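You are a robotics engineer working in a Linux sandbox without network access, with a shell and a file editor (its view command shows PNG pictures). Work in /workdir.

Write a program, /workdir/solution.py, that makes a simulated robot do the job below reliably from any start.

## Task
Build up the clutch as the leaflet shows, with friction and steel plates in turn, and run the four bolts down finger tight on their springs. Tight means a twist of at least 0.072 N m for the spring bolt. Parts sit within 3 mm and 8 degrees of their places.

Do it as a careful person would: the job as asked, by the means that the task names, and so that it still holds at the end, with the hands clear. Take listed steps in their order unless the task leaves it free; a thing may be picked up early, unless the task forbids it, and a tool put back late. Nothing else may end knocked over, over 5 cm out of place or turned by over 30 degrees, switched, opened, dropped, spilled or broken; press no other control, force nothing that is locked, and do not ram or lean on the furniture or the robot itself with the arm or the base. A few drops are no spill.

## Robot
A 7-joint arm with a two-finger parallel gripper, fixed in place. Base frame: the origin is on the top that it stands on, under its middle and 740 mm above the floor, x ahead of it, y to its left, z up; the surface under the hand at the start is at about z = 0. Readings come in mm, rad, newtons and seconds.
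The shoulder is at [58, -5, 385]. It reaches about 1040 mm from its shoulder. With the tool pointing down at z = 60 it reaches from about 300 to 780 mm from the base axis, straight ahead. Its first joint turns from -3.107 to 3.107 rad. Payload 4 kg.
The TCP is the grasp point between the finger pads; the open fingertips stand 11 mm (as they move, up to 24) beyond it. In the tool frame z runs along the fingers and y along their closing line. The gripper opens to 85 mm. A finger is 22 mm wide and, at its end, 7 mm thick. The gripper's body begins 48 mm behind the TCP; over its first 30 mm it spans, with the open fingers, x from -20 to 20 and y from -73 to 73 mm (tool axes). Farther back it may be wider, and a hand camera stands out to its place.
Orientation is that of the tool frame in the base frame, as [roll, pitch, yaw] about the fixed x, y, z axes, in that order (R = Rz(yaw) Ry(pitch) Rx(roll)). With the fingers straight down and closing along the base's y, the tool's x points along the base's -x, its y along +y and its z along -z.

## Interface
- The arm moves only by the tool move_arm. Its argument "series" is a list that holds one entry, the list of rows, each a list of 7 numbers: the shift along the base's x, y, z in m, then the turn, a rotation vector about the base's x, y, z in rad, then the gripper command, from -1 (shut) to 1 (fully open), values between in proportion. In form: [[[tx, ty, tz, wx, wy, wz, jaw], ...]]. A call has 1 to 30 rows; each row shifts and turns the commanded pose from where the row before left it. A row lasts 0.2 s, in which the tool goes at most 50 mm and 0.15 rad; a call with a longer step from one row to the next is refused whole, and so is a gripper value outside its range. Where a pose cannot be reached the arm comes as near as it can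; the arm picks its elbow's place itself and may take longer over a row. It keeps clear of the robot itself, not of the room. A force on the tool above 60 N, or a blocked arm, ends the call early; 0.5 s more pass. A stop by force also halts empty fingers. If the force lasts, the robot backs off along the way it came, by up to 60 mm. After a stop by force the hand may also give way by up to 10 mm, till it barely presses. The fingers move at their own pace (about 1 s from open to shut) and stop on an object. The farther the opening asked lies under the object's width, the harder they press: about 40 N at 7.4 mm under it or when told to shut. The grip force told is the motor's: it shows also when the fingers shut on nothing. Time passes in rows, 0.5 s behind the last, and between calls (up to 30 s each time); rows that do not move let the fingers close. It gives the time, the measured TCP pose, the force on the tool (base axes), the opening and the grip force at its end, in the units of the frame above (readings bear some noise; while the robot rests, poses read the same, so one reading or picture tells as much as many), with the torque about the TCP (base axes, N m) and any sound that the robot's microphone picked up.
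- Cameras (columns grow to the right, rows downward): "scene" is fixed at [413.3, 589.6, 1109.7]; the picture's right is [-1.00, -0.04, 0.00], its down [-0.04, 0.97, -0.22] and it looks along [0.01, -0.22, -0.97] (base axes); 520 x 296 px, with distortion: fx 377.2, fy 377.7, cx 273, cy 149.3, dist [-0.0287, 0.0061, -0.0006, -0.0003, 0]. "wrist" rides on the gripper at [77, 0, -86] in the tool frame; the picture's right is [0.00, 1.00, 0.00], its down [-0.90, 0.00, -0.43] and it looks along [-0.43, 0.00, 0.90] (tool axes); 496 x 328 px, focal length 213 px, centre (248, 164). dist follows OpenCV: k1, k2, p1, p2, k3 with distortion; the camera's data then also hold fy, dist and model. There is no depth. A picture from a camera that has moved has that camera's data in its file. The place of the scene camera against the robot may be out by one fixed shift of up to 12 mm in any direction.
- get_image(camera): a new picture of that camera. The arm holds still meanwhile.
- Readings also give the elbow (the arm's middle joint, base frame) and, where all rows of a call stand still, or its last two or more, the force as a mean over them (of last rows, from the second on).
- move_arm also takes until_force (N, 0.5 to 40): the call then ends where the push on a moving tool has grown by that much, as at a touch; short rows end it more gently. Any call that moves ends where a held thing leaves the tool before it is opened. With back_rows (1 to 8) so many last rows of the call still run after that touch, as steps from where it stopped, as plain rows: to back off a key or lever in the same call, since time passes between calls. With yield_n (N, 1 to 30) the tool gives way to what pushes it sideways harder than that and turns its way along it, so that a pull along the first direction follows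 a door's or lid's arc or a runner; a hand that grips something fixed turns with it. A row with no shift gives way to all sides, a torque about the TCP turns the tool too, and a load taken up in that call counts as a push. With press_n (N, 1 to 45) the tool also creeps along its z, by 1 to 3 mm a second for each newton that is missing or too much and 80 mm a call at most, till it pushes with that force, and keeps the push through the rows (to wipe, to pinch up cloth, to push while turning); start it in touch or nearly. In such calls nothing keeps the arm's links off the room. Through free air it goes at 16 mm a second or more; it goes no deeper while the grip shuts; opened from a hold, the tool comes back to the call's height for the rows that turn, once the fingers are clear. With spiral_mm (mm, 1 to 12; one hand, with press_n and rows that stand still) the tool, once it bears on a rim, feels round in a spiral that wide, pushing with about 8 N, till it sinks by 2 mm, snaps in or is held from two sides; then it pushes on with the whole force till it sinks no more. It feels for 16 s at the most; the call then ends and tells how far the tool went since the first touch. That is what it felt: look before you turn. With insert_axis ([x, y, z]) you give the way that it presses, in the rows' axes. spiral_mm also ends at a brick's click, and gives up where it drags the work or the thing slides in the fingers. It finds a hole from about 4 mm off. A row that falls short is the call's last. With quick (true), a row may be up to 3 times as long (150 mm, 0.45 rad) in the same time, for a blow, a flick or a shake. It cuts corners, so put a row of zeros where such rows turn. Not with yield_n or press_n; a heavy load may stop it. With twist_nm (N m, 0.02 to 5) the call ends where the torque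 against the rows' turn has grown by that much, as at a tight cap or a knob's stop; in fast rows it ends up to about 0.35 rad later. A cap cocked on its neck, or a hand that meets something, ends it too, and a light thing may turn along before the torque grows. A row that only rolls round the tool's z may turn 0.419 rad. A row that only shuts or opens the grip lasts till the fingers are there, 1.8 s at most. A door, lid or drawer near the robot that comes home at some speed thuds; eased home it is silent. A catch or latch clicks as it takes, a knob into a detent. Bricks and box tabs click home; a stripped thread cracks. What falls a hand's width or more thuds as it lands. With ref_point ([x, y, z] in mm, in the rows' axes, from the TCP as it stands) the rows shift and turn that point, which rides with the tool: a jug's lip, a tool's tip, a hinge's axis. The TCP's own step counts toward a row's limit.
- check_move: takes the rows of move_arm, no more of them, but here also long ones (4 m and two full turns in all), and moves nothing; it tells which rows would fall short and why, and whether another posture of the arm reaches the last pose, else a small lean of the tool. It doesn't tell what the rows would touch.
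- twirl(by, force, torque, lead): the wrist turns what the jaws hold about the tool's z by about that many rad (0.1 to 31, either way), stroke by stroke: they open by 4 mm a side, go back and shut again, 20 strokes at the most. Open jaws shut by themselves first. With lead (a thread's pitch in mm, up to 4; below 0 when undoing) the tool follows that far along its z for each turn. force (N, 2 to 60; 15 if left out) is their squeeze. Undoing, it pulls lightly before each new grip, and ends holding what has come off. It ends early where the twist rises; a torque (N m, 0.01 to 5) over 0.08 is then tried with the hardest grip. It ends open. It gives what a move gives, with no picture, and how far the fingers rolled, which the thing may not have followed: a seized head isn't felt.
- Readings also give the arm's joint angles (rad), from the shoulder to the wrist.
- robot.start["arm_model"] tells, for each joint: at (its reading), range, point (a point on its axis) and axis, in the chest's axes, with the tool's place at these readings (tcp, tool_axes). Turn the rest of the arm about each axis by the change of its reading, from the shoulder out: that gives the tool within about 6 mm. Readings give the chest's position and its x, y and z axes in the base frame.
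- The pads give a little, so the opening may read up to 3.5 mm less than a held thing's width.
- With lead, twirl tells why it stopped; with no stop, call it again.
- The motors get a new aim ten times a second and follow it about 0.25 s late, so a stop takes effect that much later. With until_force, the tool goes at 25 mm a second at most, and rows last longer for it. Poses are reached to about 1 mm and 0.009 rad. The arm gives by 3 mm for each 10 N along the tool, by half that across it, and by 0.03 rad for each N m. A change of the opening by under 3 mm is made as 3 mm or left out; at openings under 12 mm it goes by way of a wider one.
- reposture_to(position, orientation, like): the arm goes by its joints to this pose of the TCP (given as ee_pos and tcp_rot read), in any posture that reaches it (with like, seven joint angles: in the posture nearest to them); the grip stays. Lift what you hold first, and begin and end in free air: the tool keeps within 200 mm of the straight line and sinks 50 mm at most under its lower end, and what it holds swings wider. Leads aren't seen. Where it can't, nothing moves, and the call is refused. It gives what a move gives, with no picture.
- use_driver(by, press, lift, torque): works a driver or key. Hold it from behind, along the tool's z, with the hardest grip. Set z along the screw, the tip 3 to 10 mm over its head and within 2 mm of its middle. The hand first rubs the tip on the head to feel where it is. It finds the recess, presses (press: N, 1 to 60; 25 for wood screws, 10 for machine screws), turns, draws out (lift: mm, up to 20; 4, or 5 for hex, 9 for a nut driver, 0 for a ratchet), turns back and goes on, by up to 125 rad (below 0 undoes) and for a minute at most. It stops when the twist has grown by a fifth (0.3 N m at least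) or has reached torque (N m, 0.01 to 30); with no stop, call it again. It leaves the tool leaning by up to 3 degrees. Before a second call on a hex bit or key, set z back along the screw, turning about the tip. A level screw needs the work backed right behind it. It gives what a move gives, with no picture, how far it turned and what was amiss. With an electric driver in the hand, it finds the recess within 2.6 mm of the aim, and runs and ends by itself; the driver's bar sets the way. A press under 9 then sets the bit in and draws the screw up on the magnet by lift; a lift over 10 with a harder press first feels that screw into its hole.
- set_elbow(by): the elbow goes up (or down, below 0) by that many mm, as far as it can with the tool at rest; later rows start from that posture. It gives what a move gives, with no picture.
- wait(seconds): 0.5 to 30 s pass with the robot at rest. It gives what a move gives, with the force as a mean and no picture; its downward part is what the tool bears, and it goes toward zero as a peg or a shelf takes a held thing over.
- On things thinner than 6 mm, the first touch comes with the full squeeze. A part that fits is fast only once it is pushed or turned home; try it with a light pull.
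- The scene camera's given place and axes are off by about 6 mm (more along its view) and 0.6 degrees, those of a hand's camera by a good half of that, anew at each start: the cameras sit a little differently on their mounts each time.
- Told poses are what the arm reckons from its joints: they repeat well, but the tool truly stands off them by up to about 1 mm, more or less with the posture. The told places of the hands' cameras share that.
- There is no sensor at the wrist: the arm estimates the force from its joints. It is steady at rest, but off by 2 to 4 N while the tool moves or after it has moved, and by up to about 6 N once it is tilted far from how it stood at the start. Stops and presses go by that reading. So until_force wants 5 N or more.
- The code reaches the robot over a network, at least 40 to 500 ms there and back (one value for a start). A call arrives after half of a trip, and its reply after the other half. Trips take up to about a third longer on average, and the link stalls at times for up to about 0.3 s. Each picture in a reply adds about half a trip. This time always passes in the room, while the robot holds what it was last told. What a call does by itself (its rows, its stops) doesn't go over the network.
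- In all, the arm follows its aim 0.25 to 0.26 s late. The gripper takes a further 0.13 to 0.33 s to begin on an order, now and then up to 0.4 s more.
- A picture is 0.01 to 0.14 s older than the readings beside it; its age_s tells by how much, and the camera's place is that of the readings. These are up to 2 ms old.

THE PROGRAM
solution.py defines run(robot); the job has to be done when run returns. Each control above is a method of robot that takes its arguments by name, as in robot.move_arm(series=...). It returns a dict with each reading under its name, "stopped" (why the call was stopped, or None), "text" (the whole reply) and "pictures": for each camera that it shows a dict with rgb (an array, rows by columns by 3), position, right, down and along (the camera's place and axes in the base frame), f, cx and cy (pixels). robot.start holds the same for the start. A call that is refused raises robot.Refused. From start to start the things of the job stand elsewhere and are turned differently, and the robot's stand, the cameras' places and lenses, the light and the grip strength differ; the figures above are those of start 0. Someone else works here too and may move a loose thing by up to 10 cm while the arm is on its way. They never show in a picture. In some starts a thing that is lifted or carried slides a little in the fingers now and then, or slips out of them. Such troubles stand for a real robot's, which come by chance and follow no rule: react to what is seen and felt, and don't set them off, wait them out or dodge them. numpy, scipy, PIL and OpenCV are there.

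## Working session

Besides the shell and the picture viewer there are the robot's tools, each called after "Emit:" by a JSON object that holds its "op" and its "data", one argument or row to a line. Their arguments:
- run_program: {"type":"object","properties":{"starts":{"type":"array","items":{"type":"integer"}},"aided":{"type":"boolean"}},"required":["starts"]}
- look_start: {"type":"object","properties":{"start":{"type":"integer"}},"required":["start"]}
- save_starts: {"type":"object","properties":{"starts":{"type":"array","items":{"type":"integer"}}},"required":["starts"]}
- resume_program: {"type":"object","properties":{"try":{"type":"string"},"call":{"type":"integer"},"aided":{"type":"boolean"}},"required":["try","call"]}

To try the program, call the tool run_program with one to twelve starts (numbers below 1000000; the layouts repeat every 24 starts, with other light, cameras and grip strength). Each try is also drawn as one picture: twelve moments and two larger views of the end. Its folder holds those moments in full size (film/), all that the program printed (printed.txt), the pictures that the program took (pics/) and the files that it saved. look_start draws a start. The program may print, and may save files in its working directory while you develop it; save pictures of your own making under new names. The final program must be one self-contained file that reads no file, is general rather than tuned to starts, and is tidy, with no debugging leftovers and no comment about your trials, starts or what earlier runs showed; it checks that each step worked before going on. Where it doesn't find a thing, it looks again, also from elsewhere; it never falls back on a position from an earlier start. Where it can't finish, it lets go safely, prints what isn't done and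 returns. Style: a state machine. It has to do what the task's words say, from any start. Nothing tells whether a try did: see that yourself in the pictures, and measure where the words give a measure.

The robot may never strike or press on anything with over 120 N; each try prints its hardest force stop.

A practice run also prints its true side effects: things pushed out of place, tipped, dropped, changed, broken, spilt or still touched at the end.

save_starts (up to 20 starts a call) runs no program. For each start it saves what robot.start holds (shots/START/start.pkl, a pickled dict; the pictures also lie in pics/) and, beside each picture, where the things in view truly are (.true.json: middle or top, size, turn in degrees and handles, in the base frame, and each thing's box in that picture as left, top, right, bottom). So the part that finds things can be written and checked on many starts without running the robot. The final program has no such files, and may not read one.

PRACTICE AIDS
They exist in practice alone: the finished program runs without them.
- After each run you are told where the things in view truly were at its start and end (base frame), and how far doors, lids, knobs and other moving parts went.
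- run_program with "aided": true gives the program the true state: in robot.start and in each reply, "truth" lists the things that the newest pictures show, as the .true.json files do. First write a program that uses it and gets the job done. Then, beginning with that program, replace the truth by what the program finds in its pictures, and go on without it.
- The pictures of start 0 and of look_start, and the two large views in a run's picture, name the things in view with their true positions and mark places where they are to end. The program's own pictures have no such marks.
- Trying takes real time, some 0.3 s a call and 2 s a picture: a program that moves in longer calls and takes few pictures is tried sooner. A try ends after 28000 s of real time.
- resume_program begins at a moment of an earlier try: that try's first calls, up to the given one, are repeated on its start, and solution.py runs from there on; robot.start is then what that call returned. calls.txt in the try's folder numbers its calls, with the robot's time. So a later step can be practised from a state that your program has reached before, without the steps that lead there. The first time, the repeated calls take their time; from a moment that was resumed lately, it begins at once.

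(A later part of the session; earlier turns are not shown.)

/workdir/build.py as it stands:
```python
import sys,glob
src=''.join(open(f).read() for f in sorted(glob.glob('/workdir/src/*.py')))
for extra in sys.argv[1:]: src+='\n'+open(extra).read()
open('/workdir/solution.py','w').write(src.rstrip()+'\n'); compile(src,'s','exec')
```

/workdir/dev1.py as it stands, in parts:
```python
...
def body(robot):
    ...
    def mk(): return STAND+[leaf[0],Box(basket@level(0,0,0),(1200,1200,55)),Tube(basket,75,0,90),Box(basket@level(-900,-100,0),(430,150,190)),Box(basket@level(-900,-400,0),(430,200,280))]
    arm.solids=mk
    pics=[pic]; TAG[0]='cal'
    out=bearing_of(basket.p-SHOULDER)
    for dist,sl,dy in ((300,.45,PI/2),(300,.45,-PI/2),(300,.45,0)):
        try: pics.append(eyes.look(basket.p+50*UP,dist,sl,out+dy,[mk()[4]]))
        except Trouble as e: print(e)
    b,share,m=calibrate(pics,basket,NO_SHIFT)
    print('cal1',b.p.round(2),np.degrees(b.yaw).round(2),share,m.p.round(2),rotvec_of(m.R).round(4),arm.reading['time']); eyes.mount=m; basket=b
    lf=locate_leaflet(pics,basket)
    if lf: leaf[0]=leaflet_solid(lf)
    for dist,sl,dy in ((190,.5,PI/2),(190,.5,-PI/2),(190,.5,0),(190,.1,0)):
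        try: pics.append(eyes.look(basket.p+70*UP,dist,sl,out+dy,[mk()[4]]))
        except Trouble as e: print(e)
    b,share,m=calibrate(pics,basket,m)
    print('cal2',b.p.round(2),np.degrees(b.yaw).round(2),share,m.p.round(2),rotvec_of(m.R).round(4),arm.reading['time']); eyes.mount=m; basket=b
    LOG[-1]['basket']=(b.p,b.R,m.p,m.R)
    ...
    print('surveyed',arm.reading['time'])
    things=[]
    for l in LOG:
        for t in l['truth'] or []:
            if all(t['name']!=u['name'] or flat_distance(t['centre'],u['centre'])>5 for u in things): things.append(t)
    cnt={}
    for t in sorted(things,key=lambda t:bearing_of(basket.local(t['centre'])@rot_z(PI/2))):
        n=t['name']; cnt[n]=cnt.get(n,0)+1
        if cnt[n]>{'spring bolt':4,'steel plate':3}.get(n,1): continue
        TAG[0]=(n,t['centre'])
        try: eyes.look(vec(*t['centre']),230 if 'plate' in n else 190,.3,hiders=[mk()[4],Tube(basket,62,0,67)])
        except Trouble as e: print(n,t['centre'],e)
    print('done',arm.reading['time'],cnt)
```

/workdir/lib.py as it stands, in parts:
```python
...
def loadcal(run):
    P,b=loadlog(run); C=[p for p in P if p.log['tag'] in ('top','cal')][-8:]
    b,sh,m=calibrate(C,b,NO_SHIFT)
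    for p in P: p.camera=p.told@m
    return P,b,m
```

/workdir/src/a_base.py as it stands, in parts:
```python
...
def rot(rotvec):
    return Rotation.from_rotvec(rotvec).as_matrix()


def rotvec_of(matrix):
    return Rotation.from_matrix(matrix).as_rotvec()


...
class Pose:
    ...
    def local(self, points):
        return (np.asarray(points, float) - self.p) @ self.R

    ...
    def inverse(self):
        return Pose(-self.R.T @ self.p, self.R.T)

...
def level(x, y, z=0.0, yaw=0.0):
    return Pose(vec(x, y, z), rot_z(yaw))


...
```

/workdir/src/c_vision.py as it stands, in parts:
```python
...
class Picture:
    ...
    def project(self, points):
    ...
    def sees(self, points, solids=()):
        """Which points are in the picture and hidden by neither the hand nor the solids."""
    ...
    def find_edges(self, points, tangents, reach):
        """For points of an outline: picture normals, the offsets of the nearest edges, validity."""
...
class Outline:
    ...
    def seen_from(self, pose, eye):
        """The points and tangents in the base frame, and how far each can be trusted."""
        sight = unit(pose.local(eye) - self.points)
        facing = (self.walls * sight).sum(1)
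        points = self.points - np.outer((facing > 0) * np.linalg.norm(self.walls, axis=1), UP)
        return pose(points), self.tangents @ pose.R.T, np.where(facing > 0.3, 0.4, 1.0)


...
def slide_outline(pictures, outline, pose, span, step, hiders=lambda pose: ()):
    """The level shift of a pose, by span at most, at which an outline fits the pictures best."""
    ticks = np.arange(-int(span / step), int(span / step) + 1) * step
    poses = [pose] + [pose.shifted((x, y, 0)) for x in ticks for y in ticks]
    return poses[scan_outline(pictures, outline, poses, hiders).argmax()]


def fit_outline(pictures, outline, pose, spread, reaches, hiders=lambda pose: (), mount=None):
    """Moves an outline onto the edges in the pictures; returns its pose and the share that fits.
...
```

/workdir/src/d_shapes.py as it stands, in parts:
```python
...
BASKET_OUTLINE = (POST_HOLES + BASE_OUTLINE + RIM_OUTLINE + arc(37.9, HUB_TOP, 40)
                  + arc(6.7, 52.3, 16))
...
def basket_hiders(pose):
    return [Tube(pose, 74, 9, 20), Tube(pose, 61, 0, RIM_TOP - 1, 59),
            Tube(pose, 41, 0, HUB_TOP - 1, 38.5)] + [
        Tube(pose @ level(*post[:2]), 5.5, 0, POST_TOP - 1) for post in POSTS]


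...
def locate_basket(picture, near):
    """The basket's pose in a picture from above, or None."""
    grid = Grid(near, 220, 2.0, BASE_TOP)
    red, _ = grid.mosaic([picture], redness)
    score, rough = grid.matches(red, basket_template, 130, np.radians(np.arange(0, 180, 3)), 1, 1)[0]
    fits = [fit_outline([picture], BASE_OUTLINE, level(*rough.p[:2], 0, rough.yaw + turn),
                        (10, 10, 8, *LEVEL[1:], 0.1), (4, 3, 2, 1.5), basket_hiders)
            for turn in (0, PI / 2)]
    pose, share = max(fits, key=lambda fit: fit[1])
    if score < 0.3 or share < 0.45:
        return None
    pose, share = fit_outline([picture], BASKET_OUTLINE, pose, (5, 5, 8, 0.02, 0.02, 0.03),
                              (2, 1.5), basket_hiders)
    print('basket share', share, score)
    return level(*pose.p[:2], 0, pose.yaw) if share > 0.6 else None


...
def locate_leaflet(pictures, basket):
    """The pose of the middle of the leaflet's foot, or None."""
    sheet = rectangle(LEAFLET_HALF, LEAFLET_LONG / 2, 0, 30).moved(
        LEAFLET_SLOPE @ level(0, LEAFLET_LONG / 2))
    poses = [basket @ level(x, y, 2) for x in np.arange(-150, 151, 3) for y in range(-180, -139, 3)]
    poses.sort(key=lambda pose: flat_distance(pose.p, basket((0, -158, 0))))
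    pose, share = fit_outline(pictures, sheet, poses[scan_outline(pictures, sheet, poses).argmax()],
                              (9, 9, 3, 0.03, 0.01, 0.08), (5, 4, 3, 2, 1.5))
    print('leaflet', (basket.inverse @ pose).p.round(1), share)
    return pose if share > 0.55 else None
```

View /workdir/v/a.png

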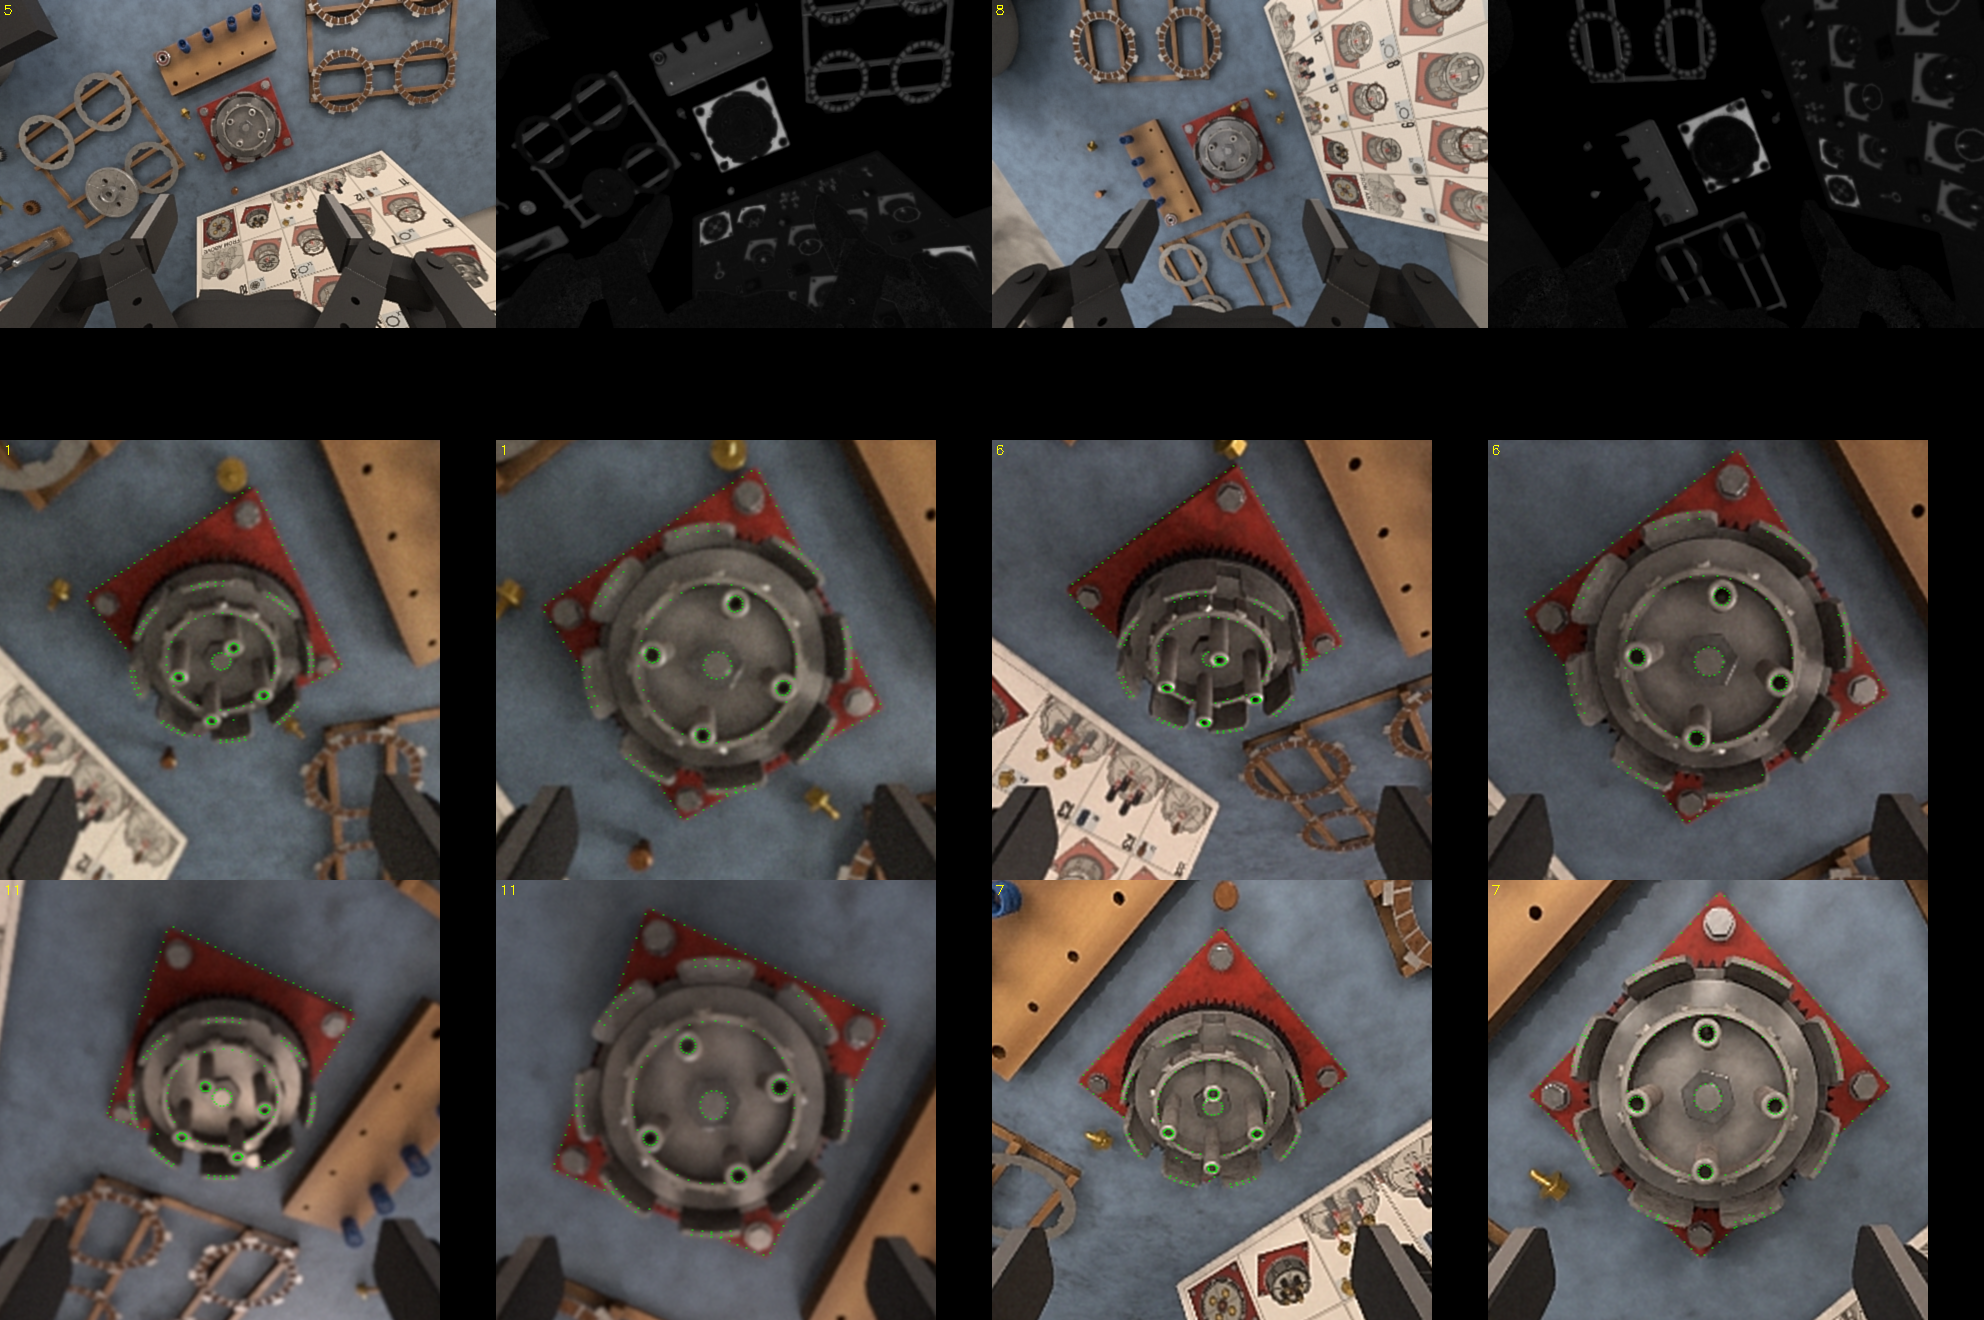

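```bash
cd /workdir && cat > t7.py <<'E'
from lib import *
for s in (1,2,4,6,7,9,10,11,12,13):
    P,b,m=loadcal(f'runs/010_start{s}')
    C=[p for p in P if p.log['tag'] in ('top','cal')][-8:]
    R=[];obs=[]
    for p in C:
        q=slide_outline([p],BASKET_OUTLINE,b,6,1,basket_hiders)
        q,sh=fit_outline([p],BASKET_OUTLINE,q,(9,9,9,.02,.02,.03),(2,1.5,1.5),basket_hiders); 
        c=q((0,0,60))-b((0,0,60)); R.append(np.r_[c,np.degrees(rotvec_of(q.R@b.R.T)),sh,p.log['q']])
        pts,tan,tr=BASKET_OUTLINE.seen_from(q,p.camera.p); seen=p.sees(pts,basket_hiders(q))
        n,o,v=p.find_edges(pts[seen],tan[seen],1.5); obs.append((q.local(pts[seen][v]),p.project(pts[seen][v])+n[v]*o[v,None],n[v]))
    R=np.array(R)
    if s==6: print(R.round(2))
    def res(x):
        bb=level(x[0],x[1],0,x[2]); mm=Pose(x[3:6],rot(x[6:9])); out=[]
        for k,(p,(X,uv,n)) in enumerate(zip(C,obs)):
            q=(p.told@mm).local(bb(X)+x[11+3*k:14+3*k]); xy=q[:,:2]/q[:,2:]; r2=(xy**2).sum(1,keepdims=True)
            out.append(((p.centre+p.focal*(1+x[9])*xy*(1+x[10]*r2)-uv)*n).sum(1))
        return np.concatenate(out+[x[11:]*.7])
    x=optimize.least_squares(res,np.r_[b.p[:2],b.yaw,m.p,rotvec_of(m.R),0,0,np.zeros(24)],loss='cauchy',f_scale=.5,x_scale='jac').x
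    print(s,'sd',R[:,:6].std(0).round(2),'share',R[:,6].mean().round(2),'f,k1',x[9:11].round(4),'m',m.p.round(1),x[3:6].round(1),'pose sd',x[11:].reshape(-1,3).std(0).round(2))
E
python t7.py
```

```text
1 sd [0.38 0.37 0.79 0.27 0.12 0.1 ] share 0.71 f,k1 [-0.0077  0.0039] m [-2.6  2.7 -3.4] [-2.7  2.2 -2.1] pose sd [0.21 0.21 0.55]
2 sd [0.29 0.27 0.67 0.13 0.11 0.06] share 0.85 f,k1 [-0.0081 -0.0029] m [1.4 1.4 1.7] [0.6 0.8 3.3] pose sd [0.25 0.3  0.29]
4 sd [0.24 0.25 0.47 0.12 0.1  0.07] share 0.81 f,k1 [-0.0064 -0.0002] m [ 2.4  2.4 -1.8] [ 1.8  2.  -0.6] pose sd [0.22 0.24 0.51]
[[-0.29  2.04 -0.53  0.3  -0.19  0.11  0.86  0.76  0.66 -0.05  1.17 -0.18  1.4   1.99]
 [-0.09  0.01  0.83  0.16  0.35  0.11  0.85  0.77  0.71  0.01  1.38 -0.2   1.09 -1.27]
 [ 0.04 -0.18 -0.78 -0.05 -0.2   0.09  0.86  1.13  0.71 -0.04  1.39  0.22  1.09  1.26]
 [ 0.56 -0.44 -1.1   0.27 -0.06 -0.02  0.83  0.4   0.5  -0.76  2.14  1.05  0.42  2.15]
 [ 0.82 -0.54  0.95  0.03  0.26  0.12  0.88  0.87  0.8   0.01  1.48 -0.23  0.88 -1.32]
 [ 0.12 -0.13 -0.16 -0.04 -0.23  0.08  0.91  1.03  0.8  -0.04  1.48  0.26  0.88  1.3 ]
 [ 0.33  0.43  0.31  0.46 -0.2   0.01  0.86  1.52  0.9   0.96  1.73  2.13 -0.87  0.82]
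 [-0.65  0.24  0.51  0.47 -0.04  0.07  0.92  1.26  1.12  0.78  1.01  2.5  -1.46  0.36]]
6 sd [0.44 0.77 0.72 0.2  0.21 0.05] share 0.87 f,k1 [-0.0047 -0.0043] m [ 0.1 -2.3  8.5] [ 1.2 -1.3 10. ] pose sd [0.56 0.82 0.64]
7 sd [0.2  0.18 0.29 0.12 0.07 0.03] share 0.91 f,k1 [-0.0019 -0.0022] m [ 4.  -0.9  1.1] [ 4.8 -0.2  1.5] pose sd [0.37 0.16 0.28]
9 sd [0.2  0.22 0.48 0.1  0.11 0.06] share 0.89 f,k1 [-0.0034  0.0001] m [ 2.2 -1.6 -0.3] [ 1.7 -1.   0.3] pose sd [0.15 0.3  0.37]
10 sd [0.28 0.37 0.68 0.15 0.15 0.11] share 0.8 f,k1 [-0.0114 -0.0032] m [3.1 3.6 1.4] [2.  3.2 3.6] pose sd [0.2  0.41 0.65]
11 sd [0.73 0.5  1.17 0.14 0.16 0.06] share 0.69 f,k1 [-0.0118  0.0041] m [-1.2 -0.   1.8] [-1.6 -0.4  3.7] pose sd [0.37 0.2  0.85]
12 sd [0.16 0.16 0.44 0.15 0.05 0.09] share 0.86 f,k1 [-0.0051 -0.0006] m [-4.5  0.8 -2.9] [-4.6  0.4 -2. ] pose sd [0.12 0.13 0.24]
13 sd [0.17 0.3  0.58 0.11 0.06 0.04] share 0.87 f,k1 [-0.005  -0.0025] m [ 4.  -1.1  1.5] [ 3.2 -1.3  2.4] pose sd [0.15 0.32 0.38]
```

```bash
cd /workdir && python - <<'E'
s=open('src/d_shapes.py').read()
s=s.replace("if score < 0.3 or share < 0.45:","if score < 0.15 or share < 0.45:")
s=s.replace("if share > 0.6 else None","if share > 0.52 else None")
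s=s.replace("    print('basket share', share, score)\n","").replace("    print('leaflet', (basket.inverse @ pose).p.round(1), share)\n","")
open('src/d_shapes.py','w').write(s)
s=open('dev1.py').read()
s=s.replace("        if cnt[n]>","        if n not in ('spring bolt','steel plate','friction plate','lifter pin','clutch spring','release bearing','clutch pressure plate') or cnt[n]>")
s=s.replace("    print('done',arm.reading['time'],cnt)","    print('done',arm.reading['time'],lf and (basket.inverse@lf).p.round())")
s=s.replace("print('cal1',","0 and print('cal1',")
open('dev1.py','w').write(s)
E
python build.py dev1.py
```

```text
(no output)
```

Emit:
{"op": "run_program", "data": {
  "starts": [5,8,14,15,16,17,18,19,20,21,22,23],
  "aided": true
}}

```text
start 5: the program ran to its end; ended at 95 s after 46 calls; force stops 0; side effects: none; picture: runs/011_start5/film.png
truly, at the start (base frame, mm): friction plate middle [257.0, 839.0, 14.0], turned -84.0 degrees; steel plate middle [218.0, 199.0, 13.0], turned -69.0 degrees; friction plate middle [213.0, 689.0, 14.0], turned -84.0 degrees; steel plate middle [243.0, 53.0, 13.0], turned -47.0 degrees; friction plate middle [407.0, 794.0, 14.0], turned -84.0 degrees; steel plate middle [372.0, 225.0, 13.0], turned -25.0 degrees; friction plate middle [362.0, 645.0, 14.0], turned -84.0 degrees; clutch pressure plate middle [387.0, 124.0, 22.0], turned 135.0 degrees; release bearing middle [197.0, 348.0, 24.0], turned -90.0 degrees; lifter pin middle [484.0, 367.0, 12.0], turned 49.0 degrees; clutch spring middle [197.0, 532.0, 34.0], turned -90.0 degrees; clutch spring middle [197.0, 486.0, 34.0], turned -90.0 degrees; clutch spring middle [197.0, 440.0, 34.0], turned -90.0 degrees; clutch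 spring middle [197.0, 394.0, 34.0], turned -90.0 degrees; spring bolt middle [86.0, 568.0, 10.0], turned 45.0 degrees; spring bolt middle [66.0, 458.0, 10.0], turned 157.0 degrees
truly, at the end (base frame, mm): friction plate middle [257.0, 839.0, 14.0], turned -84.0 degrees; steel plate middle [218.0, 199.0, 13.0], turned -69.0 degrees; friction plate middle [213.0, 689.0, 14.0], turned -84.0 degrees; steel plate middle [243.0, 53.0, 13.0], turned -47.0 degrees; friction plate middle [407.0, 794.0, 14.0], turned -84.0 degrees; steel plate middle [372.0, 225.0, 13.0], turned -25.0 degrees; friction plate middle [362.0, 645.0, 14.0], turned -84.0 degrees; clutch pressure plate middle [387.0, 124.0, 22.0], turned 135.0 degrees; release bearing middle [197.0, 348.0, 24.0], turned -90.0 degrees; lifter pin middle [484.0, 367.0, 12.0], turned 49.0 degrees; clutch spring middle [197.0, 532.0, 34.0], turned -90.0 degrees; clutch spring middle [197.0, 486.0, 34.0], turned -90.0 degrees; clutch spring middle [197.0, 440.0, 34.0], turned -90.0 degrees; clutch spring middle [197.0, 394.0, 34.0], turned -90.0 degrees; spring bolt middle [86.0, 568.0, 10.0], turned 45.0 degrees; spring bolt middle [66.0, 458.0, 10.0], turned 157.0 degrees

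start 8: the program ran to its end; ended at 105 s after 50 calls; force stops 0; side effects: none; picture: runs/011_start8/film.png
truly, at the start (base frame, mm): friction plate middle [206.0, 200.0, 14.0], turned -43.0 degrees; steel plate middle [554.0, -321.0, 13.0], turned -34.0 degrees; friction plate middle [270.0, 58.0, 14.0], turned -43.0 degrees; steel plate middle [660.0, -425.0, 13.0], turned -12.0 degrees; friction plate middle [348.0, 265.0, 14.0], turned -43.0 degrees; steel plate middle [664.0, -209.0, 13.0], turned 10.0 degrees; friction plate middle [412.0, 123.0, 14.0], turned -43.0 degrees; clutch pressure plate middle [660.0, -441.0, 23.0], turned 52.0 degrees; release bearing middle [494.0, -216.0, 24.0], turned -45.0 degrees; lifter pin middle [336.0, -222.0, 12.0], turned -52.0 degrees; clutch spring middle [364.0, -86.0, 34.0], turned -45.0 degrees; clutch spring middle [397.0, -118.0, 34.0], turned -45.0 degrees; clutch spring middle [429.0, -151.0, 34.0], turned -45.0 degrees; clutch spring middle [462.0, -183.0, 34.0], turned -45.0 degrees; spring bolt middle [535.0, 53.0, 18.0], turned -111.0 degrees; spring bolt middle [623.0, 67.0, 10.0], turned -30.0 degrees
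truly, at the end (base frame, mm): friction plate middle [206.0, 200.0, 14.0], turned -43.0 degrees; steel plate middle [554.0, -321.0, 13.0], turned -34.0 degrees; friction plate middle [270.0, 58.0, 14.0], turned -43.0 degrees; steel plate middle [660.0, -425.0, 13.0], turned -12.0 degrees; friction plate middle [348.0, 265.0, 14.0], turned -43.0 degrees; steel plate middle [664.0, -209.0, 13.0], turned 10.0 degrees; friction plate middle [412.0, 123.0, 14.0], turned -43.0 degrees; clutch pressure plate middle [660.0, -441.0, 23.0], turned 52.0 degrees; release bearing middle [494.0, -216.0, 24.0], turned -45.0 degrees; clutch spring middle [429.0, -151.0, 34.0], turned -45.0 degrees; clutch spring middle [462.0, -183.0, 34.0], turned -45.0 degrees; spring bolt middle [623.0, 67.0, 10.0], turned -30.0 degrees; spring bolt middle [292.0, -130.0, 10.0], turned -157.0 degrees; spring bolt middle [585.0, 100.0, 10.0], turned -11.0 degrees; steel plate rest middle [662.0, -317.0, 6.0], turned -45.0 degrees; spring block middle [445.0, -134.0, 14.0], turned -45.0 degrees

start 14: the program ran to its end; ended at 105 s after 52 calls; force stops 0; side effects: none; picture: runs/011_start14/film.png
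truly, at the start (base frame, mm): friction plate middle [202.0, 226.0, 14.0], turned -39.0 degrees; steel plate middle [640.0, -281.0, 13.0], turned -35.0 degrees; friction plate middle [276.0, 89.0, 14.0], turned -39.0 degrees; steel plate middle [742.0, -388.0, 13.0], turned -13.0 degrees; friction plate middle [340.0, 300.0, 14.0], turned -39.0 degrees; steel plate middle [753.0, -173.0, 13.0], turned 9.0 degrees; friction plate middle [413.0, 162.0, 14.0], turned -39.0 degrees; clutch pressure plate middle [782.0, -276.0, 19.0], turned -45.0 degrees; release bearing middle [507.0, -215.0, 24.0], turned -43.0 degrees; lifter pin middle [342.0, -142.0, 12.0], turned 95.0 degrees; clutch spring middle [373.0, -89.0, 34.0], turned -43.0 degrees; clutch spring middle [406.0, -121.0, 34.0], turned -43.0 degrees; clutch spring middle [440.0, -152.0, 34.0], turned -43.0 degrees; clutch spring middle [473.0, -184.0, 34.0], turned -43.0 degrees; spring bolt middle [322.0, -107.0, 10.0], turned -66.0 degrees; spring bolt middle [604.0, -148.0, 10.0], turned 16.0 degrees
truly, at the end (base frame, mm): friction plate middle [202.0, 226.0, 14.0], turned -39.0 degrees; steel plate middle [640.0, -281.0, 13.0], turned -35.0 degrees; friction plate middle [276.0, 89.0, 14.0], turned -39.0 degrees; steel plate middle [742.0, -388.0, 13.0], turned -13.0 degrees; friction plate middle [340.0, 300.0, 14.0], turned -39.0 degrees; steel plate middle [753.0, -173.0, 13.0], turned 9.0 degrees; friction plate middle [413.0, 162.0, 14.0], turned -39.0 degrees; clutch pressure plate middle [782.0, -276.0, 19.0], turned -45.0 degrees; release bearing middle [507.0, -215.0, 24.0], turned -43.0 degrees; clutch spring middle [373.0, -89.0, 34.0], turned -43.0 degrees; spring bolt middle [604.0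, -148.0, 10.0], turned 16.0 degrees; steel plate rest middle [747.0, -280.0, 6.0], turned -46.0 degrees; mainshaft middle [948.0, -332.0, 51.0], turned -45.0 degrees; kick pinion middle [894.0, -400.0, 5.0], turned -45.0 degrees; clutch leaflet middle [741.0, 137.0, 133.0], turned -46.0 degrees; countershaft middle [983.0, -368.0, 51.0], turned -45.0 degrees

start 15: the program ran to its end; ended at 127 s after 51 calls; force stops 0; side effects: none; picture: runs/011_start15/film.png
truly, at the start (base frame, mm): friction plate middle [229.0, 659.0, 14.0], turned -59.0 degrees; steel plate middle [273.0, 87.0, 13.0], turned -76.0 degrees; friction plate middle [252.0, 505.0, 14.0], turned -59.0 degrees; steel plate middle [281.0, -61.0, 13.0], turned -54.0 degrees; friction plate middle [383.0, 683.0, 14.0], turned -59.0 degrees; steel plate middle [428.0, 96.0, 13.0], turned -32.0 degrees; friction plate middle [406.0, 528.0, 14.0], turned -59.0 degrees; clutch pressure plate middle [345.0, 11.0, 19.0], turned -95.0 degrees; release bearing middle [197.0, 198.0, 24.0], turned -90.0 degrees; lifter pin middle [501.0, 274.0, 12.0], turned 76.0 degrees; clutch spring middle [197.0, 382.0, 34.0], turned -90.0 degrees; clutch spring middle [197.0, 336.0, 34.0], turned -90.0 degrees; clutch spring middle [197.0, 290.0, 34.0], turned -90.0 degrees; clutch spring middle [197.0, 244.0, 34.0], turned -90.0 degrees; spring bolt middle [96.0, 284.0, 10.0], turned 173.0 degrees; spring bolt middle [62.0, 456.0, 10.0], turned 57.0 degrees
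truly, at the end (base frame, mm): friction plate middle [229.0, 659.0, 14.0], turned -59.0 degrees; steel plate middle [273.0, 87.0, 13.0], turned -76.0 degrees; friction plate middle [252.0, 505.0, 14.0], turned -59.0 degrees; steel plate middle [281.0, -61.0, 13.0], turned -54.0 degrees; friction plate middle [383.0, 683.0, 14.0], turned -59.0 degrees; steel plate middle [428.0, 96.0, 13.0], turned -32.0 degrees; friction plate middle [406.0, 528.0, 14.0], turned -59.0 degrees; clutch pressure plate middle [345.0, 11.0, 19.0], turned -95.0 degrees; release bearing middle [197.0, 198.0, 24.0], turned -90.0 degrees; lifter pin middle [501.0, 274.0, 12.0], turned 76.0 degrees; clutch spring middle [197.0, 382.0, 34.0], turned -90.0 degrees; clutch spring middle [197.0, 336.0, 34.0], turned -90.0 degrees; clutch spring middle [197.0, 290.0, 34.0], turned -90.0 degrees; clutch spring middle [197.0, 244.0, 34.0], turned -90.0 degrees; spring bolt middle [96.0, 284.0, 10.0], turned 173.0 degrees; spring bolt middle [62.0, 456.0, 10.0], turned 57.0 degrees

start 16: the program ran to its end; ended at 100 s after 51 calls; force stops 0; side effects: none; picture: runs/011_start16/film.png
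truly, at the start (base frame, mm): friction plate middle [785.0, -245.0, 14.0], turned -167.0 degrees; steel plate middle [193.0, -206.0, 13.0], turned -170.0 degrees; friction plate middle [631.0, -219.0, 14.0], turned -167.0 degrees; friction plate middle [759.0, -398.0, 14.0], turned -167.0 degrees; steel plate middle [192.0, -362.0, 13.0], turned -126.0 degrees; friction plate middle [605.0, -373.0, 14.0], turned -167.0 degrees; clutch pressure plate middle [88.0, -443.0, 15.0], turned 33.0 degrees; release bearing middle [298.0, -197.0, 24.0], turned -180.0 degrees; lifter pin middle [504.0, -354.0, 12.0], turned -108.0 degrees; clutch spring middle [482.0, -197.0, 34.0], turned -180.0 degrees; clutch spring middle [436.0, -197.0, 34.0], turned -180.0 degrees; clutch spring middle [390.0, -197.0, 34.0], turned -180.0 degrees; clutch spring middle [344.0, -197.0, 34.0], turned -180.0 degrees; spring bolt middle [423.0, -271.0, 7.0], turned -12.0 degrees; spring bolt middle [478.0, -337.0, 12.0], turned 35.0 degrees; spring bolt middle [418.0, -93.0, 10.0], turned 127.0 degrees
truly, at the end (base frame, mm): friction plate middle [785.0, -245.0, 14.0], turned -167.0 degrees; steel plate middle [193.0, -206.0, 13.0], turned -170.0 degrees; friction plate middle [631.0, -219.0, 14.0], turned -167.0 degrees; steel plate middle [45.0, -204.0, 13.0], turned -148.0 degrees; friction plate middle [759.0, -398.0, 14.0], turned -167.0 degrees; steel plate middle [192.0, -362.0, 13.0], turned -126.0 degrees; friction plate middle [605.0, -373.0, 14.0], turned -167.0 degrees; clutch pressure plate middle [88.0, -443.0, 15.0], turned 33.0 degrees; release bearing middle [298.0, -197.0, 24.0], turned -180.0 degrees; spring bolt middle [423.0, -271.0, 7.0], turned -12.0 degrees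; steel plate rest middle [119.0, -283.0, 6.0], turned 179.0 degrees; mainshaft middle [-105.0, -435.0, 51.0], turned -180.0 degrees; countershaft middle [-155.0, -435.0, 51.0], turned -180.0 degrees; kick pinion middle [-115.0, -350.0, 5.0], turned -180.0 degrees; shaft block middle [-185.0, -435.0, 9.0], turned 180.0 degrees; shift fork middle [-175.0, -310.0, 8.0], turned -90.0 degrees

start 17: the program ran to its end; ended at 116 s after 51 calls; force stops 0; side effects: none; picture: runs/011_start17/film.png
truly, at the start (base frame, mm): friction plate middle [238.0, 700.0, 14.0], turned -74.0 degrees; steel plate middle [223.0, 110.0, 13.0], turned -68.0 degrees; friction plate middle [220.0, 545.0, 14.0], turned -74.0 degrees; steel plate middle [252.0, -35.0, 18.0], turned -46.0 degrees; friction plate middle [393.0, 682.0, 14.0], turned -74.0 degrees; steel plate middle [376.0, 140.0, 13.0], turned -24.0 degrees; friction plate middle [375.0, 527.0, 14.0], turned -74.0 degrees; clutch pressure plate middle [304.0, -47.0, 20.0], turned 113.0 degrees; release bearing middle [208.0, 239.0, 24.0], turned -85.0 degrees; clutch spring middle [192.0, 422.0, 34.0], turned -85.0 degrees; clutch spring middle [196.0, 377.0, 34.0], turned -85.0 degrees; clutch spring middle [200.0, 331.0, 34.0], turned -85.0 degrees; clutch spring middle [204.0, 285.0, 34.0], turned -85.0 degrees; spring bolt middle [486.0, 258.0, 10.0], turned 136.0 degrees; spring bolt middle [307.0, 248.0, 10.0], turned 61.0 degrees; spring bolt middle [443.0, 250.0, 12.0], turned -65.0 degrees
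truly, at the end (base frame, mm): friction plate middle [238.0, 700.0, 14.0], turned -74.0 degrees; steel plate middle [223.0, 110.0, 13.0], turned -68.0 degrees; friction plate middle [220.0, 545.0, 14.0], turned -74.0 degrees; steel plate middle [252.0, -35.0, 18.0], turned -46.0 degrees; friction plate middle [393.0, 682.0, 14.0], turned -74.0 degrees; steel plate middle [376.0, 140.0, 13.0], turned -24.0 degrees; friction plate middle [375.0, 527.0, 14.0], turned -74.0 degrees; clutch pressure plate middle [304.0, -47.0, 20.0], turned 113.0 degrees; release bearing middle [208.0, 239.0, 24.0], turned -85.0 degrees; spring bolt middle [486.0, 258.0, 10.0], turned 136.0 degrees; spring bolt middle [307.0, 248.0, 10.0], turned 61.0 degrees; spring bolt middle [443.0, 250.0, 12.0], turned -65.0 degrees; clutch leaflet middle [624.0, 340.0, 133.0], turned -90.0 degrees; steel plate rest middle [313.0, 53.0, 6.0], turned -79.0 degrees; spring block middle [223.0, 333.0, 14.0], turned -85.0 degrees; mainshaft middle [435.0, -155.0, 51.0], turned -90.0 degrees

start 18: the program ran to its end; ended at 106 s after 54 calls; force stops 0; side effects: none; picture: runs/011_start18/film.png
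truly, at the start (base frame, mm): friction plate middle [774.0, 451.0, 14.0], turned -102.0 degrees; steel plate middle [367.0, -12.0, 13.0], turned -119.0 degrees; friction plate middle [685.0, 323.0, 14.0], turned -102.0 degrees; steel plate middle [271.0, -124.0, 13.0], turned -97.0 degrees; friction plate middle [902.0, 362.0, 14.0], turned -102.0 degrees; steel plate middle [486.0, -113.0, 13.0], turned -75.0 degrees; friction plate middle [813.0, 234.0, 14.0], turned -102.0 degrees; clutch pressure plate middle [418.0, -307.0, 16.0], turned -6.0 degrees; release bearing middle [421.0, 142.0, 24.0], turned -135.0 degrees; lifter pin middle [739.0, 82.0, 12.0], turned -37.0 degrees; clutch spring middle [551.0, 272.0, 34.0], turned -135.0 degrees; clutch spring middle [518.0, 240.0, 34.0], turned -135.0 degrees; clutch spring middle [486.0, 207.0, 34.0], turned -135.0 degrees; clutch spring middle [453.0, 175.0, 34.0], turned -135.0 degrees; spring bolt middle [519.0, 379.0, 10.0], turned -158.0 degrees; spring bolt middle [398.0, 278.0, 10.0], turned 164.0 degrees
truly, at the end (base frame, mm): friction plate middle [774.0, 451.0, 14.0], turned -102.0 degrees; steel plate middle [367.0, -12.0, 13.0], turned -119.0 degrees; friction plate middle [685.0, 323.0, 14.0], turned -102.0 degrees; steel plate middle [271.0, -124.0, 13.0], turned -97.0 degrees; friction plate middle [902.0, 362.0, 14.0], turned -102.0 degrees; steel plate middle [486.0, -113.0, 13.0], turned -75.0 degrees; friction plate middle [813.0, 234.0, 14.0], turned -102.0 degrees; clutch pressure plate middle [418.0, -307.0, 16.0], turned -6.0 degrees; release bearing middle [421.0, 142.0, 24.0], turned -135.0 degrees; clutch spring middle [551.0, 272.0, 34.0], turned -135.0 degrees; clutch spring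 middle [518.0, 240.0, 34.0], turned -135.0 degrees; clutch spring middle [486.0, 207.0, 34.0], turned -135.0 degrees; clutch spring middle [453.0, 175.0, 34.0], turned -135.0 degrees; spring bolt middle [519.0, 379.0, 10.0], turned -158.0 degrees; mainshaft middle [312.0, -351.0, 51.0], turned -130.0 degrees; countershaft middle [280.0, -389.0, 51.0], turned -130.0 degrees

start 19: the program ran to its end; ended at 117 s after 51 calls; force stops 0; side effects: none; picture: runs/011_start19/film.png
truly, at the start (base frame, mm): friction plate middle [801.0, 372.0, 14.0], turned -121.0 degrees; steel plate middle [325.0, 13.0, 13.0], turned -124.0 degrees; friction plate middle [676.0, 278.0, 14.0], turned -121.0 degrees; steel plate middle [221.0, -92.0, 13.0], turned -102.0 degrees; friction plate middle [895.0, 247.0, 14.0], turned -121.0 degrees; steel plate middle [436.0, -97.0, 13.0], turned -80.0 degrees; friction plate middle [770.0, 153.0, 14.0], turned -121.0 degrees; clutch pressure plate middle [329.0, -6.0, 23.0], turned -17.0 degrees; release bearing middle [385.0, 107.0, 24.0], turned -135.0 degrees; lifter pin middle [501.0, 99.0, 12.0], turned 98.0 degrees; clutch spring middle [516.0, 237.0, 34.0], turned -135.0 degrees; clutch spring middle [483.0, 204.0, 34.0], turned -135.0 degrees; clutch spring middle [450.0, 172.0, 34.0], turned -135.0 degrees; clutch spring middle [418.0, 139.0, 34.0], turned -135.0 degrees; spring bolt middle [471.0, 325.0, 10.0], turned -64.0 degrees; spring bolt middle [604.0, -83.0, 10.0], turned -47.0 degrees
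truly, at the end (base frame, mm): friction plate middle [801.0, 372.0, 14.0], turned -121.0 degrees; steel plate middle [325.0, 13.0, 13.0], turned -124.0 degrees; friction plate middle [676.0, 278.0, 14.0], turned -121.0 degrees; steel plate middle [221.0, -92.0, 13.0], turned -102.0 degrees; friction plate middle [895.0, 247.0, 14.0], turned -121.0 degrees; steel plate middle [436.0, -97.0, 13.0], turned -80.0 degrees; friction plate middle [770.0, 153.0, 14.0], turned -121.0 degrees; clutch pressure plate middle [329.0, -6.0, 23.0], turned -17.0 degrees; release bearing middle [385.0, 107.0, 24.0], turned -135.0 degrees; clutch spring middle [516.0, 237.0, 34.0], turned -135.0 degrees; clutch spring middle [483.0, 204.0, 34.0], turned -135.0 degrees; clutch spring middle [450.0, 172.0, 34.0], turned -135.0 degrees; clutch spring middle [418.0, 139.0, 34.0], turned -135.0 degrees; spring bolt middle [471.0, 325.0, 10.0], turned -64.0 degrees; spring bolt middle [604.0, -83.0, 10.0], turned -47.0 degrees; spring bolt middle [338.0, 150.0, 10.0], turned -100.0 degrees

start 20: the program ran to its end; ended at 99 s after 45 calls; force stops 0; side effects: none; picture: runs/011_start20/film.png
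truly, at the start (base frame, mm): friction plate middle [671.0, 362.0, 14.0], turned -156.0 degrees; steel plate middle [93.0, 425.0, 13.0], turned -180.0 degrees; friction plate middle [515.0, 357.0, 14.0], turned -156.0 degrees; steel plate middle [-52.0, 453.0, 13.0], turned -158.0 degrees; friction plate middle [676.0, 206.0, 14.0], turned -156.0 degrees; steel plate middle [64.0, 272.0, 13.0], turned -136.0 degrees; friction plate middle [520.0, 201.0, 14.0], turned -156.0 degrees; clutch pressure plate middle [-51.0, 275.0, 21.0], turned 106.0 degrees; release bearing middle [198.0, 403.0, 24.0], turned -180.0 degrees; lifter pin middle [286.0, 119.0, 12.0], turned 30.0 degrees; clutch spring middle [382.0, 403.0, 34.0], turned 180.0 degrees; clutch spring middle [336.0, 403.0, 34.0], turned 180.0 degrees; clutch spring middle [290.0, 403.0, 34.0], turned 180.0 degrees; clutch spring middle [244.0, 403.0, 34.0], turned 180.0 degrees; spring bolt middle [341.0, 454.0, 10.0], turned -69.0 degrees; spring bolt middle [196.0, 291.0, 10.0], turned -96.0 degrees
truly, at the end (base frame, mm): friction plate middle [671.0, 362.0, 14.0], turned -156.0 degrees; steel plate middle [93.0, 425.0, 13.0], turned -180.0 degrees; friction plate middle [515.0, 357.0, 14.0], turned -156.0 degrees; steel plate middle [-52.0, 453.0, 13.0], turned -158.0 degrees; friction plate middle [676.0, 206.0, 14.0], turned -156.0 degrees; steel plate middle [64.0, 272.0, 13.0], turned -136.0 degrees; friction plate middle [520.0, 201.0, 14.0], turned -156.0 degrees; clutch pressure plate middle [-51.0, 275.0, 21.0], turned 106.0 degrees; release bearing middle [198.0, 403.0, 24.0], turned -180.0 degrees; lifter pin middle [286.0, 119.0, 12.0], turned 30.0 degrees; clutch spring middle [382.0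, 403.0, 34.0], turned 180.0 degrees; clutch spring middle [336.0, 403.0, 34.0], turned 180.0 degrees; clutch spring middle [290.0, 403.0, 34.0], turned 180.0 degrees; clutch spring middle [244.0, 403.0, 34.0], turned 180.0 degrees; spring bolt middle [341.0, 454.0, 10.0], turned -69.0 degrees; spring bolt middle [196.0, 291.0, 10.0], turned -96.0 degrees

start 21: the program ran to its end; ended at 118 s after 52 calls; force stops 0; side effects: none; picture: runs/011_start21/film.png
truly, at the start (base frame, mm): friction plate middle [709.0, 353.0, 14.0], turned -114.0 degrees; steel plate middle [308.0, -82.0, 13.0], turned -115.0 degrees; friction plate middle [596.0, 246.0, 14.0], turned -114.0 degrees; steel plate middle [221.0, -202.0, 13.0], turned -93.0 degrees; friction plate middle [816.0, 239.0, 14.0], turned -114.0 degrees; steel plate middle [434.0, -173.0, 13.0], turned -71.0 degrees; friction plate middle [703.0, 132.0, 14.0], turned -114.0 degrees; clutch pressure plate middle [459.0, -59.0, 19.0], turned -98.0 degrees; release bearing middle [350.0, 71.0, 24.0], turned -135.0 degrees; lifter pin middle [362.0, 185.0, 12.0], turned -115.0 degrees; clutch spring middle [480.0, 201.0, 34.0], turned -135.0 degrees; clutch spring middle [448.0, 169.0, 34.0], turned -135.0 degrees; clutch spring middle [415.0, 136.0, 34.0], turned -135.0 degrees; clutch spring middle [383.0, 104.0, 34.0], turned -135.0 degrees; spring bolt middle [391.0, 233.0, 10.0], turned 88.0 degrees; spring bolt middle [521.0, 119.0, 10.0], turned -2.0 degrees
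truly, at the end (base frame, mm): friction plate middle [709.0, 353.0, 14.0], turned -114.0 degrees; steel plate middle [308.0, -82.0, 13.0], turned -115.0 degrees; friction plate middle [596.0, 246.0, 14.0], turned -114.0 degrees; steel plate middle [221.0, -202.0, 13.0], turned -93.0 degrees; friction plate middle [816.0, 239.0, 14.0], turned -114.0 degrees; steel plate middle [434.0, -173.0, 13.0], turned -71.0 degrees; friction plate middle [703.0, 132.0, 14.0], turned -114.0 degrees; clutch pressure plate middle [459.0, -59.0, 19.0], turned -98.0 degrees; release bearing middle [350.0, 71.0, 24.0], turned -135.0 degrees; clutch spring middle [448.0, 169.0, 34.0], turned -135.0 degrees; clutch spring middle [415.0, 136.0, 34.0], turned -135.0 degrees; clutch spring middle [383.0, 104.0, 34.0], turned -135.0 degrees; spring bolt middle [391.0, 233.0, 10.0], turned 88.0 degrees; spring bolt middle [521.0, 119.0, 10.0], turned -2.0 degrees; spring bolt middle [280.0, 151.0, 10.0], turned 40.0 degrees; spring bolt middle [432.0, 261.0, 10.0], turned 146.0 degrees

start 22: the program ran to its end; ended at 133 s after 51 calls; force stops 0; side effects: none; picture: runs/011_start22/film.png
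truly, at the start (base frame, mm): friction plate middle [148.0, 285.0, 14.0], turned -42.0 degrees; steel plate middle [538.0, -211.0, 13.0], turned -27.0 degrees; friction plate middle [215.0, 144.0, 14.0], turned -42.0 degrees; steel plate middle [655.0, -301.0, 13.0], turned -5.0 degrees; friction plate middle [290.0, 352.0, 14.0], turned -42.0 degrees; steel plate middle [633.0, -87.0, 13.0], turned 17.0 degrees; friction plate middle [356.0, 210.0, 14.0], turned -42.0 degrees; clutch pressure plate middle [813.0, -147.0, 17.0], turned -177.0 degrees; release bearing middle [424.0, -145.0, 24.0], turned -45.0 degrees; lifter pin middle [607.0, 54.0, 12.0], turned 86.0 degrees; clutch spring middle [293.0, -15.0, 34.0], turned -45.0 degrees; clutch spring middle [326.0, -47.0, 34.0], turned -45.0 degrees; clutch spring middle [359.0, -80.0, 34.0], turned -45.0 degrees; clutch spring middle [391.0, -112.0, 34.0], turned -45.0 degrees; spring bolt middle [382.0, 12.0, 10.0], turned -124.0 degrees; spring bolt middle [559.0, 145.0, 10.0], turned 24.0 degrees
truly, at the end (base frame, mm): steel plate middle [538.0, -211.0, 13.0], turned -27.0 degrees; friction plate middle [215.0, 144.0, 14.0], turned -42.0 degrees; steel plate middle [655.0, -301.0, 13.0], turned -5.0 degrees; steel plate middle [633.0, -87.0, 13.0], turned 17.0 degrees; friction plate middle [356.0, 210.0, 14.0], turned -42.0 degrees; clutch pressure plate middle [813.0, -147.0, 17.0], turned -177.0 degrees; release bearing middle [424.0, -145.0, 24.0], turned -45.0 degrees; lifter pin middle [607.0, 54.0, 12.0], turned 86.0 degrees; clutch spring middle [293.0, -15.0, 34.0], turned -45.0 degrees; clutch spring middle [326.0, -47.0, 34.0], turned -45.0 degrees; clutch spring middle [359.0, -80.0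, 34.0], turned -45.0 degrees; clutch spring middle [391.0, -112.0, 34.0], turned -45.0 degrees; spring bolt middle [382.0, 12.0, 10.0], turned -124.0 degrees; spring bolt middle [559.0, 145.0, 10.0], turned 24.0 degrees; spring bolt middle [474.0, -88.0, 7.0], turned -117.0 degrees; spring bolt middle [415.0, 106.0, 7.0], turned 116.0 degrees

start 23: the program ran to its end; ended at 109 s after 48 calls; force stops 0; side effects: none; picture: runs/011_start23/film.png
truly, at the start (base frame, mm): friction plate middle [197.0, 717.0, 14.0], turned -69.0 degrees; steel plate middle [262.0, 135.0, 13.0], turned -83.0 degrees; friction plate middle [193.0, 561.0, 14.0], turned -69.0 degrees; steel plate middle [250.0, -12.0, 13.0], turned -61.0 degrees; friction plate middle [353.0, 713.0, 14.0], turned -69.0 degrees; steel plate middle [418.0, 123.0, 13.0], turned -39.0 degrees; friction plate middle [349.0, 557.0, 14.0], turned -69.0 degrees; clutch pressure plate middle [411.0, 171.0, 23.0], turned -40.0 degrees; release bearing middle [198.0, 235.0, 24.0], turned -94.0 degrees; lifter pin middle [476.0, 276.0, 12.0], turned -67.0 degrees; clutch spring middle [211.0, 418.0, 34.0], turned -94.0 degrees; clutch spring middle [208.0, 372.0, 34.0], turned -94.0 degrees; clutch spring middle [205.0, 326.0, 34.0], turned -94.0 degrees; clutch spring middle [201.0, 281.0, 34.0], turned -94.0 degrees; spring bolt middle [455.0, 440.0, 10.0], turned -122.0 degrees; spring bolt middle [309.0, 396.0, 18.0], turned -146.0 degrees
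truly, at the end (base frame, mm): friction plate middle [197.0, 717.0, 14.0], turned -69.0 degrees; steel plate middle [262.0, 135.0, 13.0], turned -83.0 degrees; friction plate middle [193.0, 561.0, 14.0], turned -69.0 degrees; steel plate middle [250.0, -12.0, 13.0], turned -61.0 degrees; friction plate middle [353.0, 713.0, 14.0], turned -69.0 degrees; steel plate middle [418.0, 123.0, 13.0], turned -39.0 degrees; friction plate middle [349.0, 557.0, 14.0], turned -69.0 degrees; clutch pressure plate middle [411.0, 171.0, 23.0], turned -40.0 degrees; release bearing middle [198.0, 235.0, 24.0], turned -94.0 degrees; lifter pin middle [476.0, 276.0, 12.0], turned -67.0 degrees; clutch spring middle [211.0, 418.0, 34.0], turned -94.0 degrees; clutch spring middle [208.0, 372.0, 34.0], turned -94.0 degrees; clutch spring middle [205.0, 326.0, 34.0], turned -94.0 degrees; clutch spring middle [201.0, 281.0, 34.0], turned -94.0 degrees; spring bolt middle [455.0, 440.0, 10.0], turned -122.0 degrees; spring bolt middle [309.0, 396.0, 18.0], turned -146.0 degrees
```

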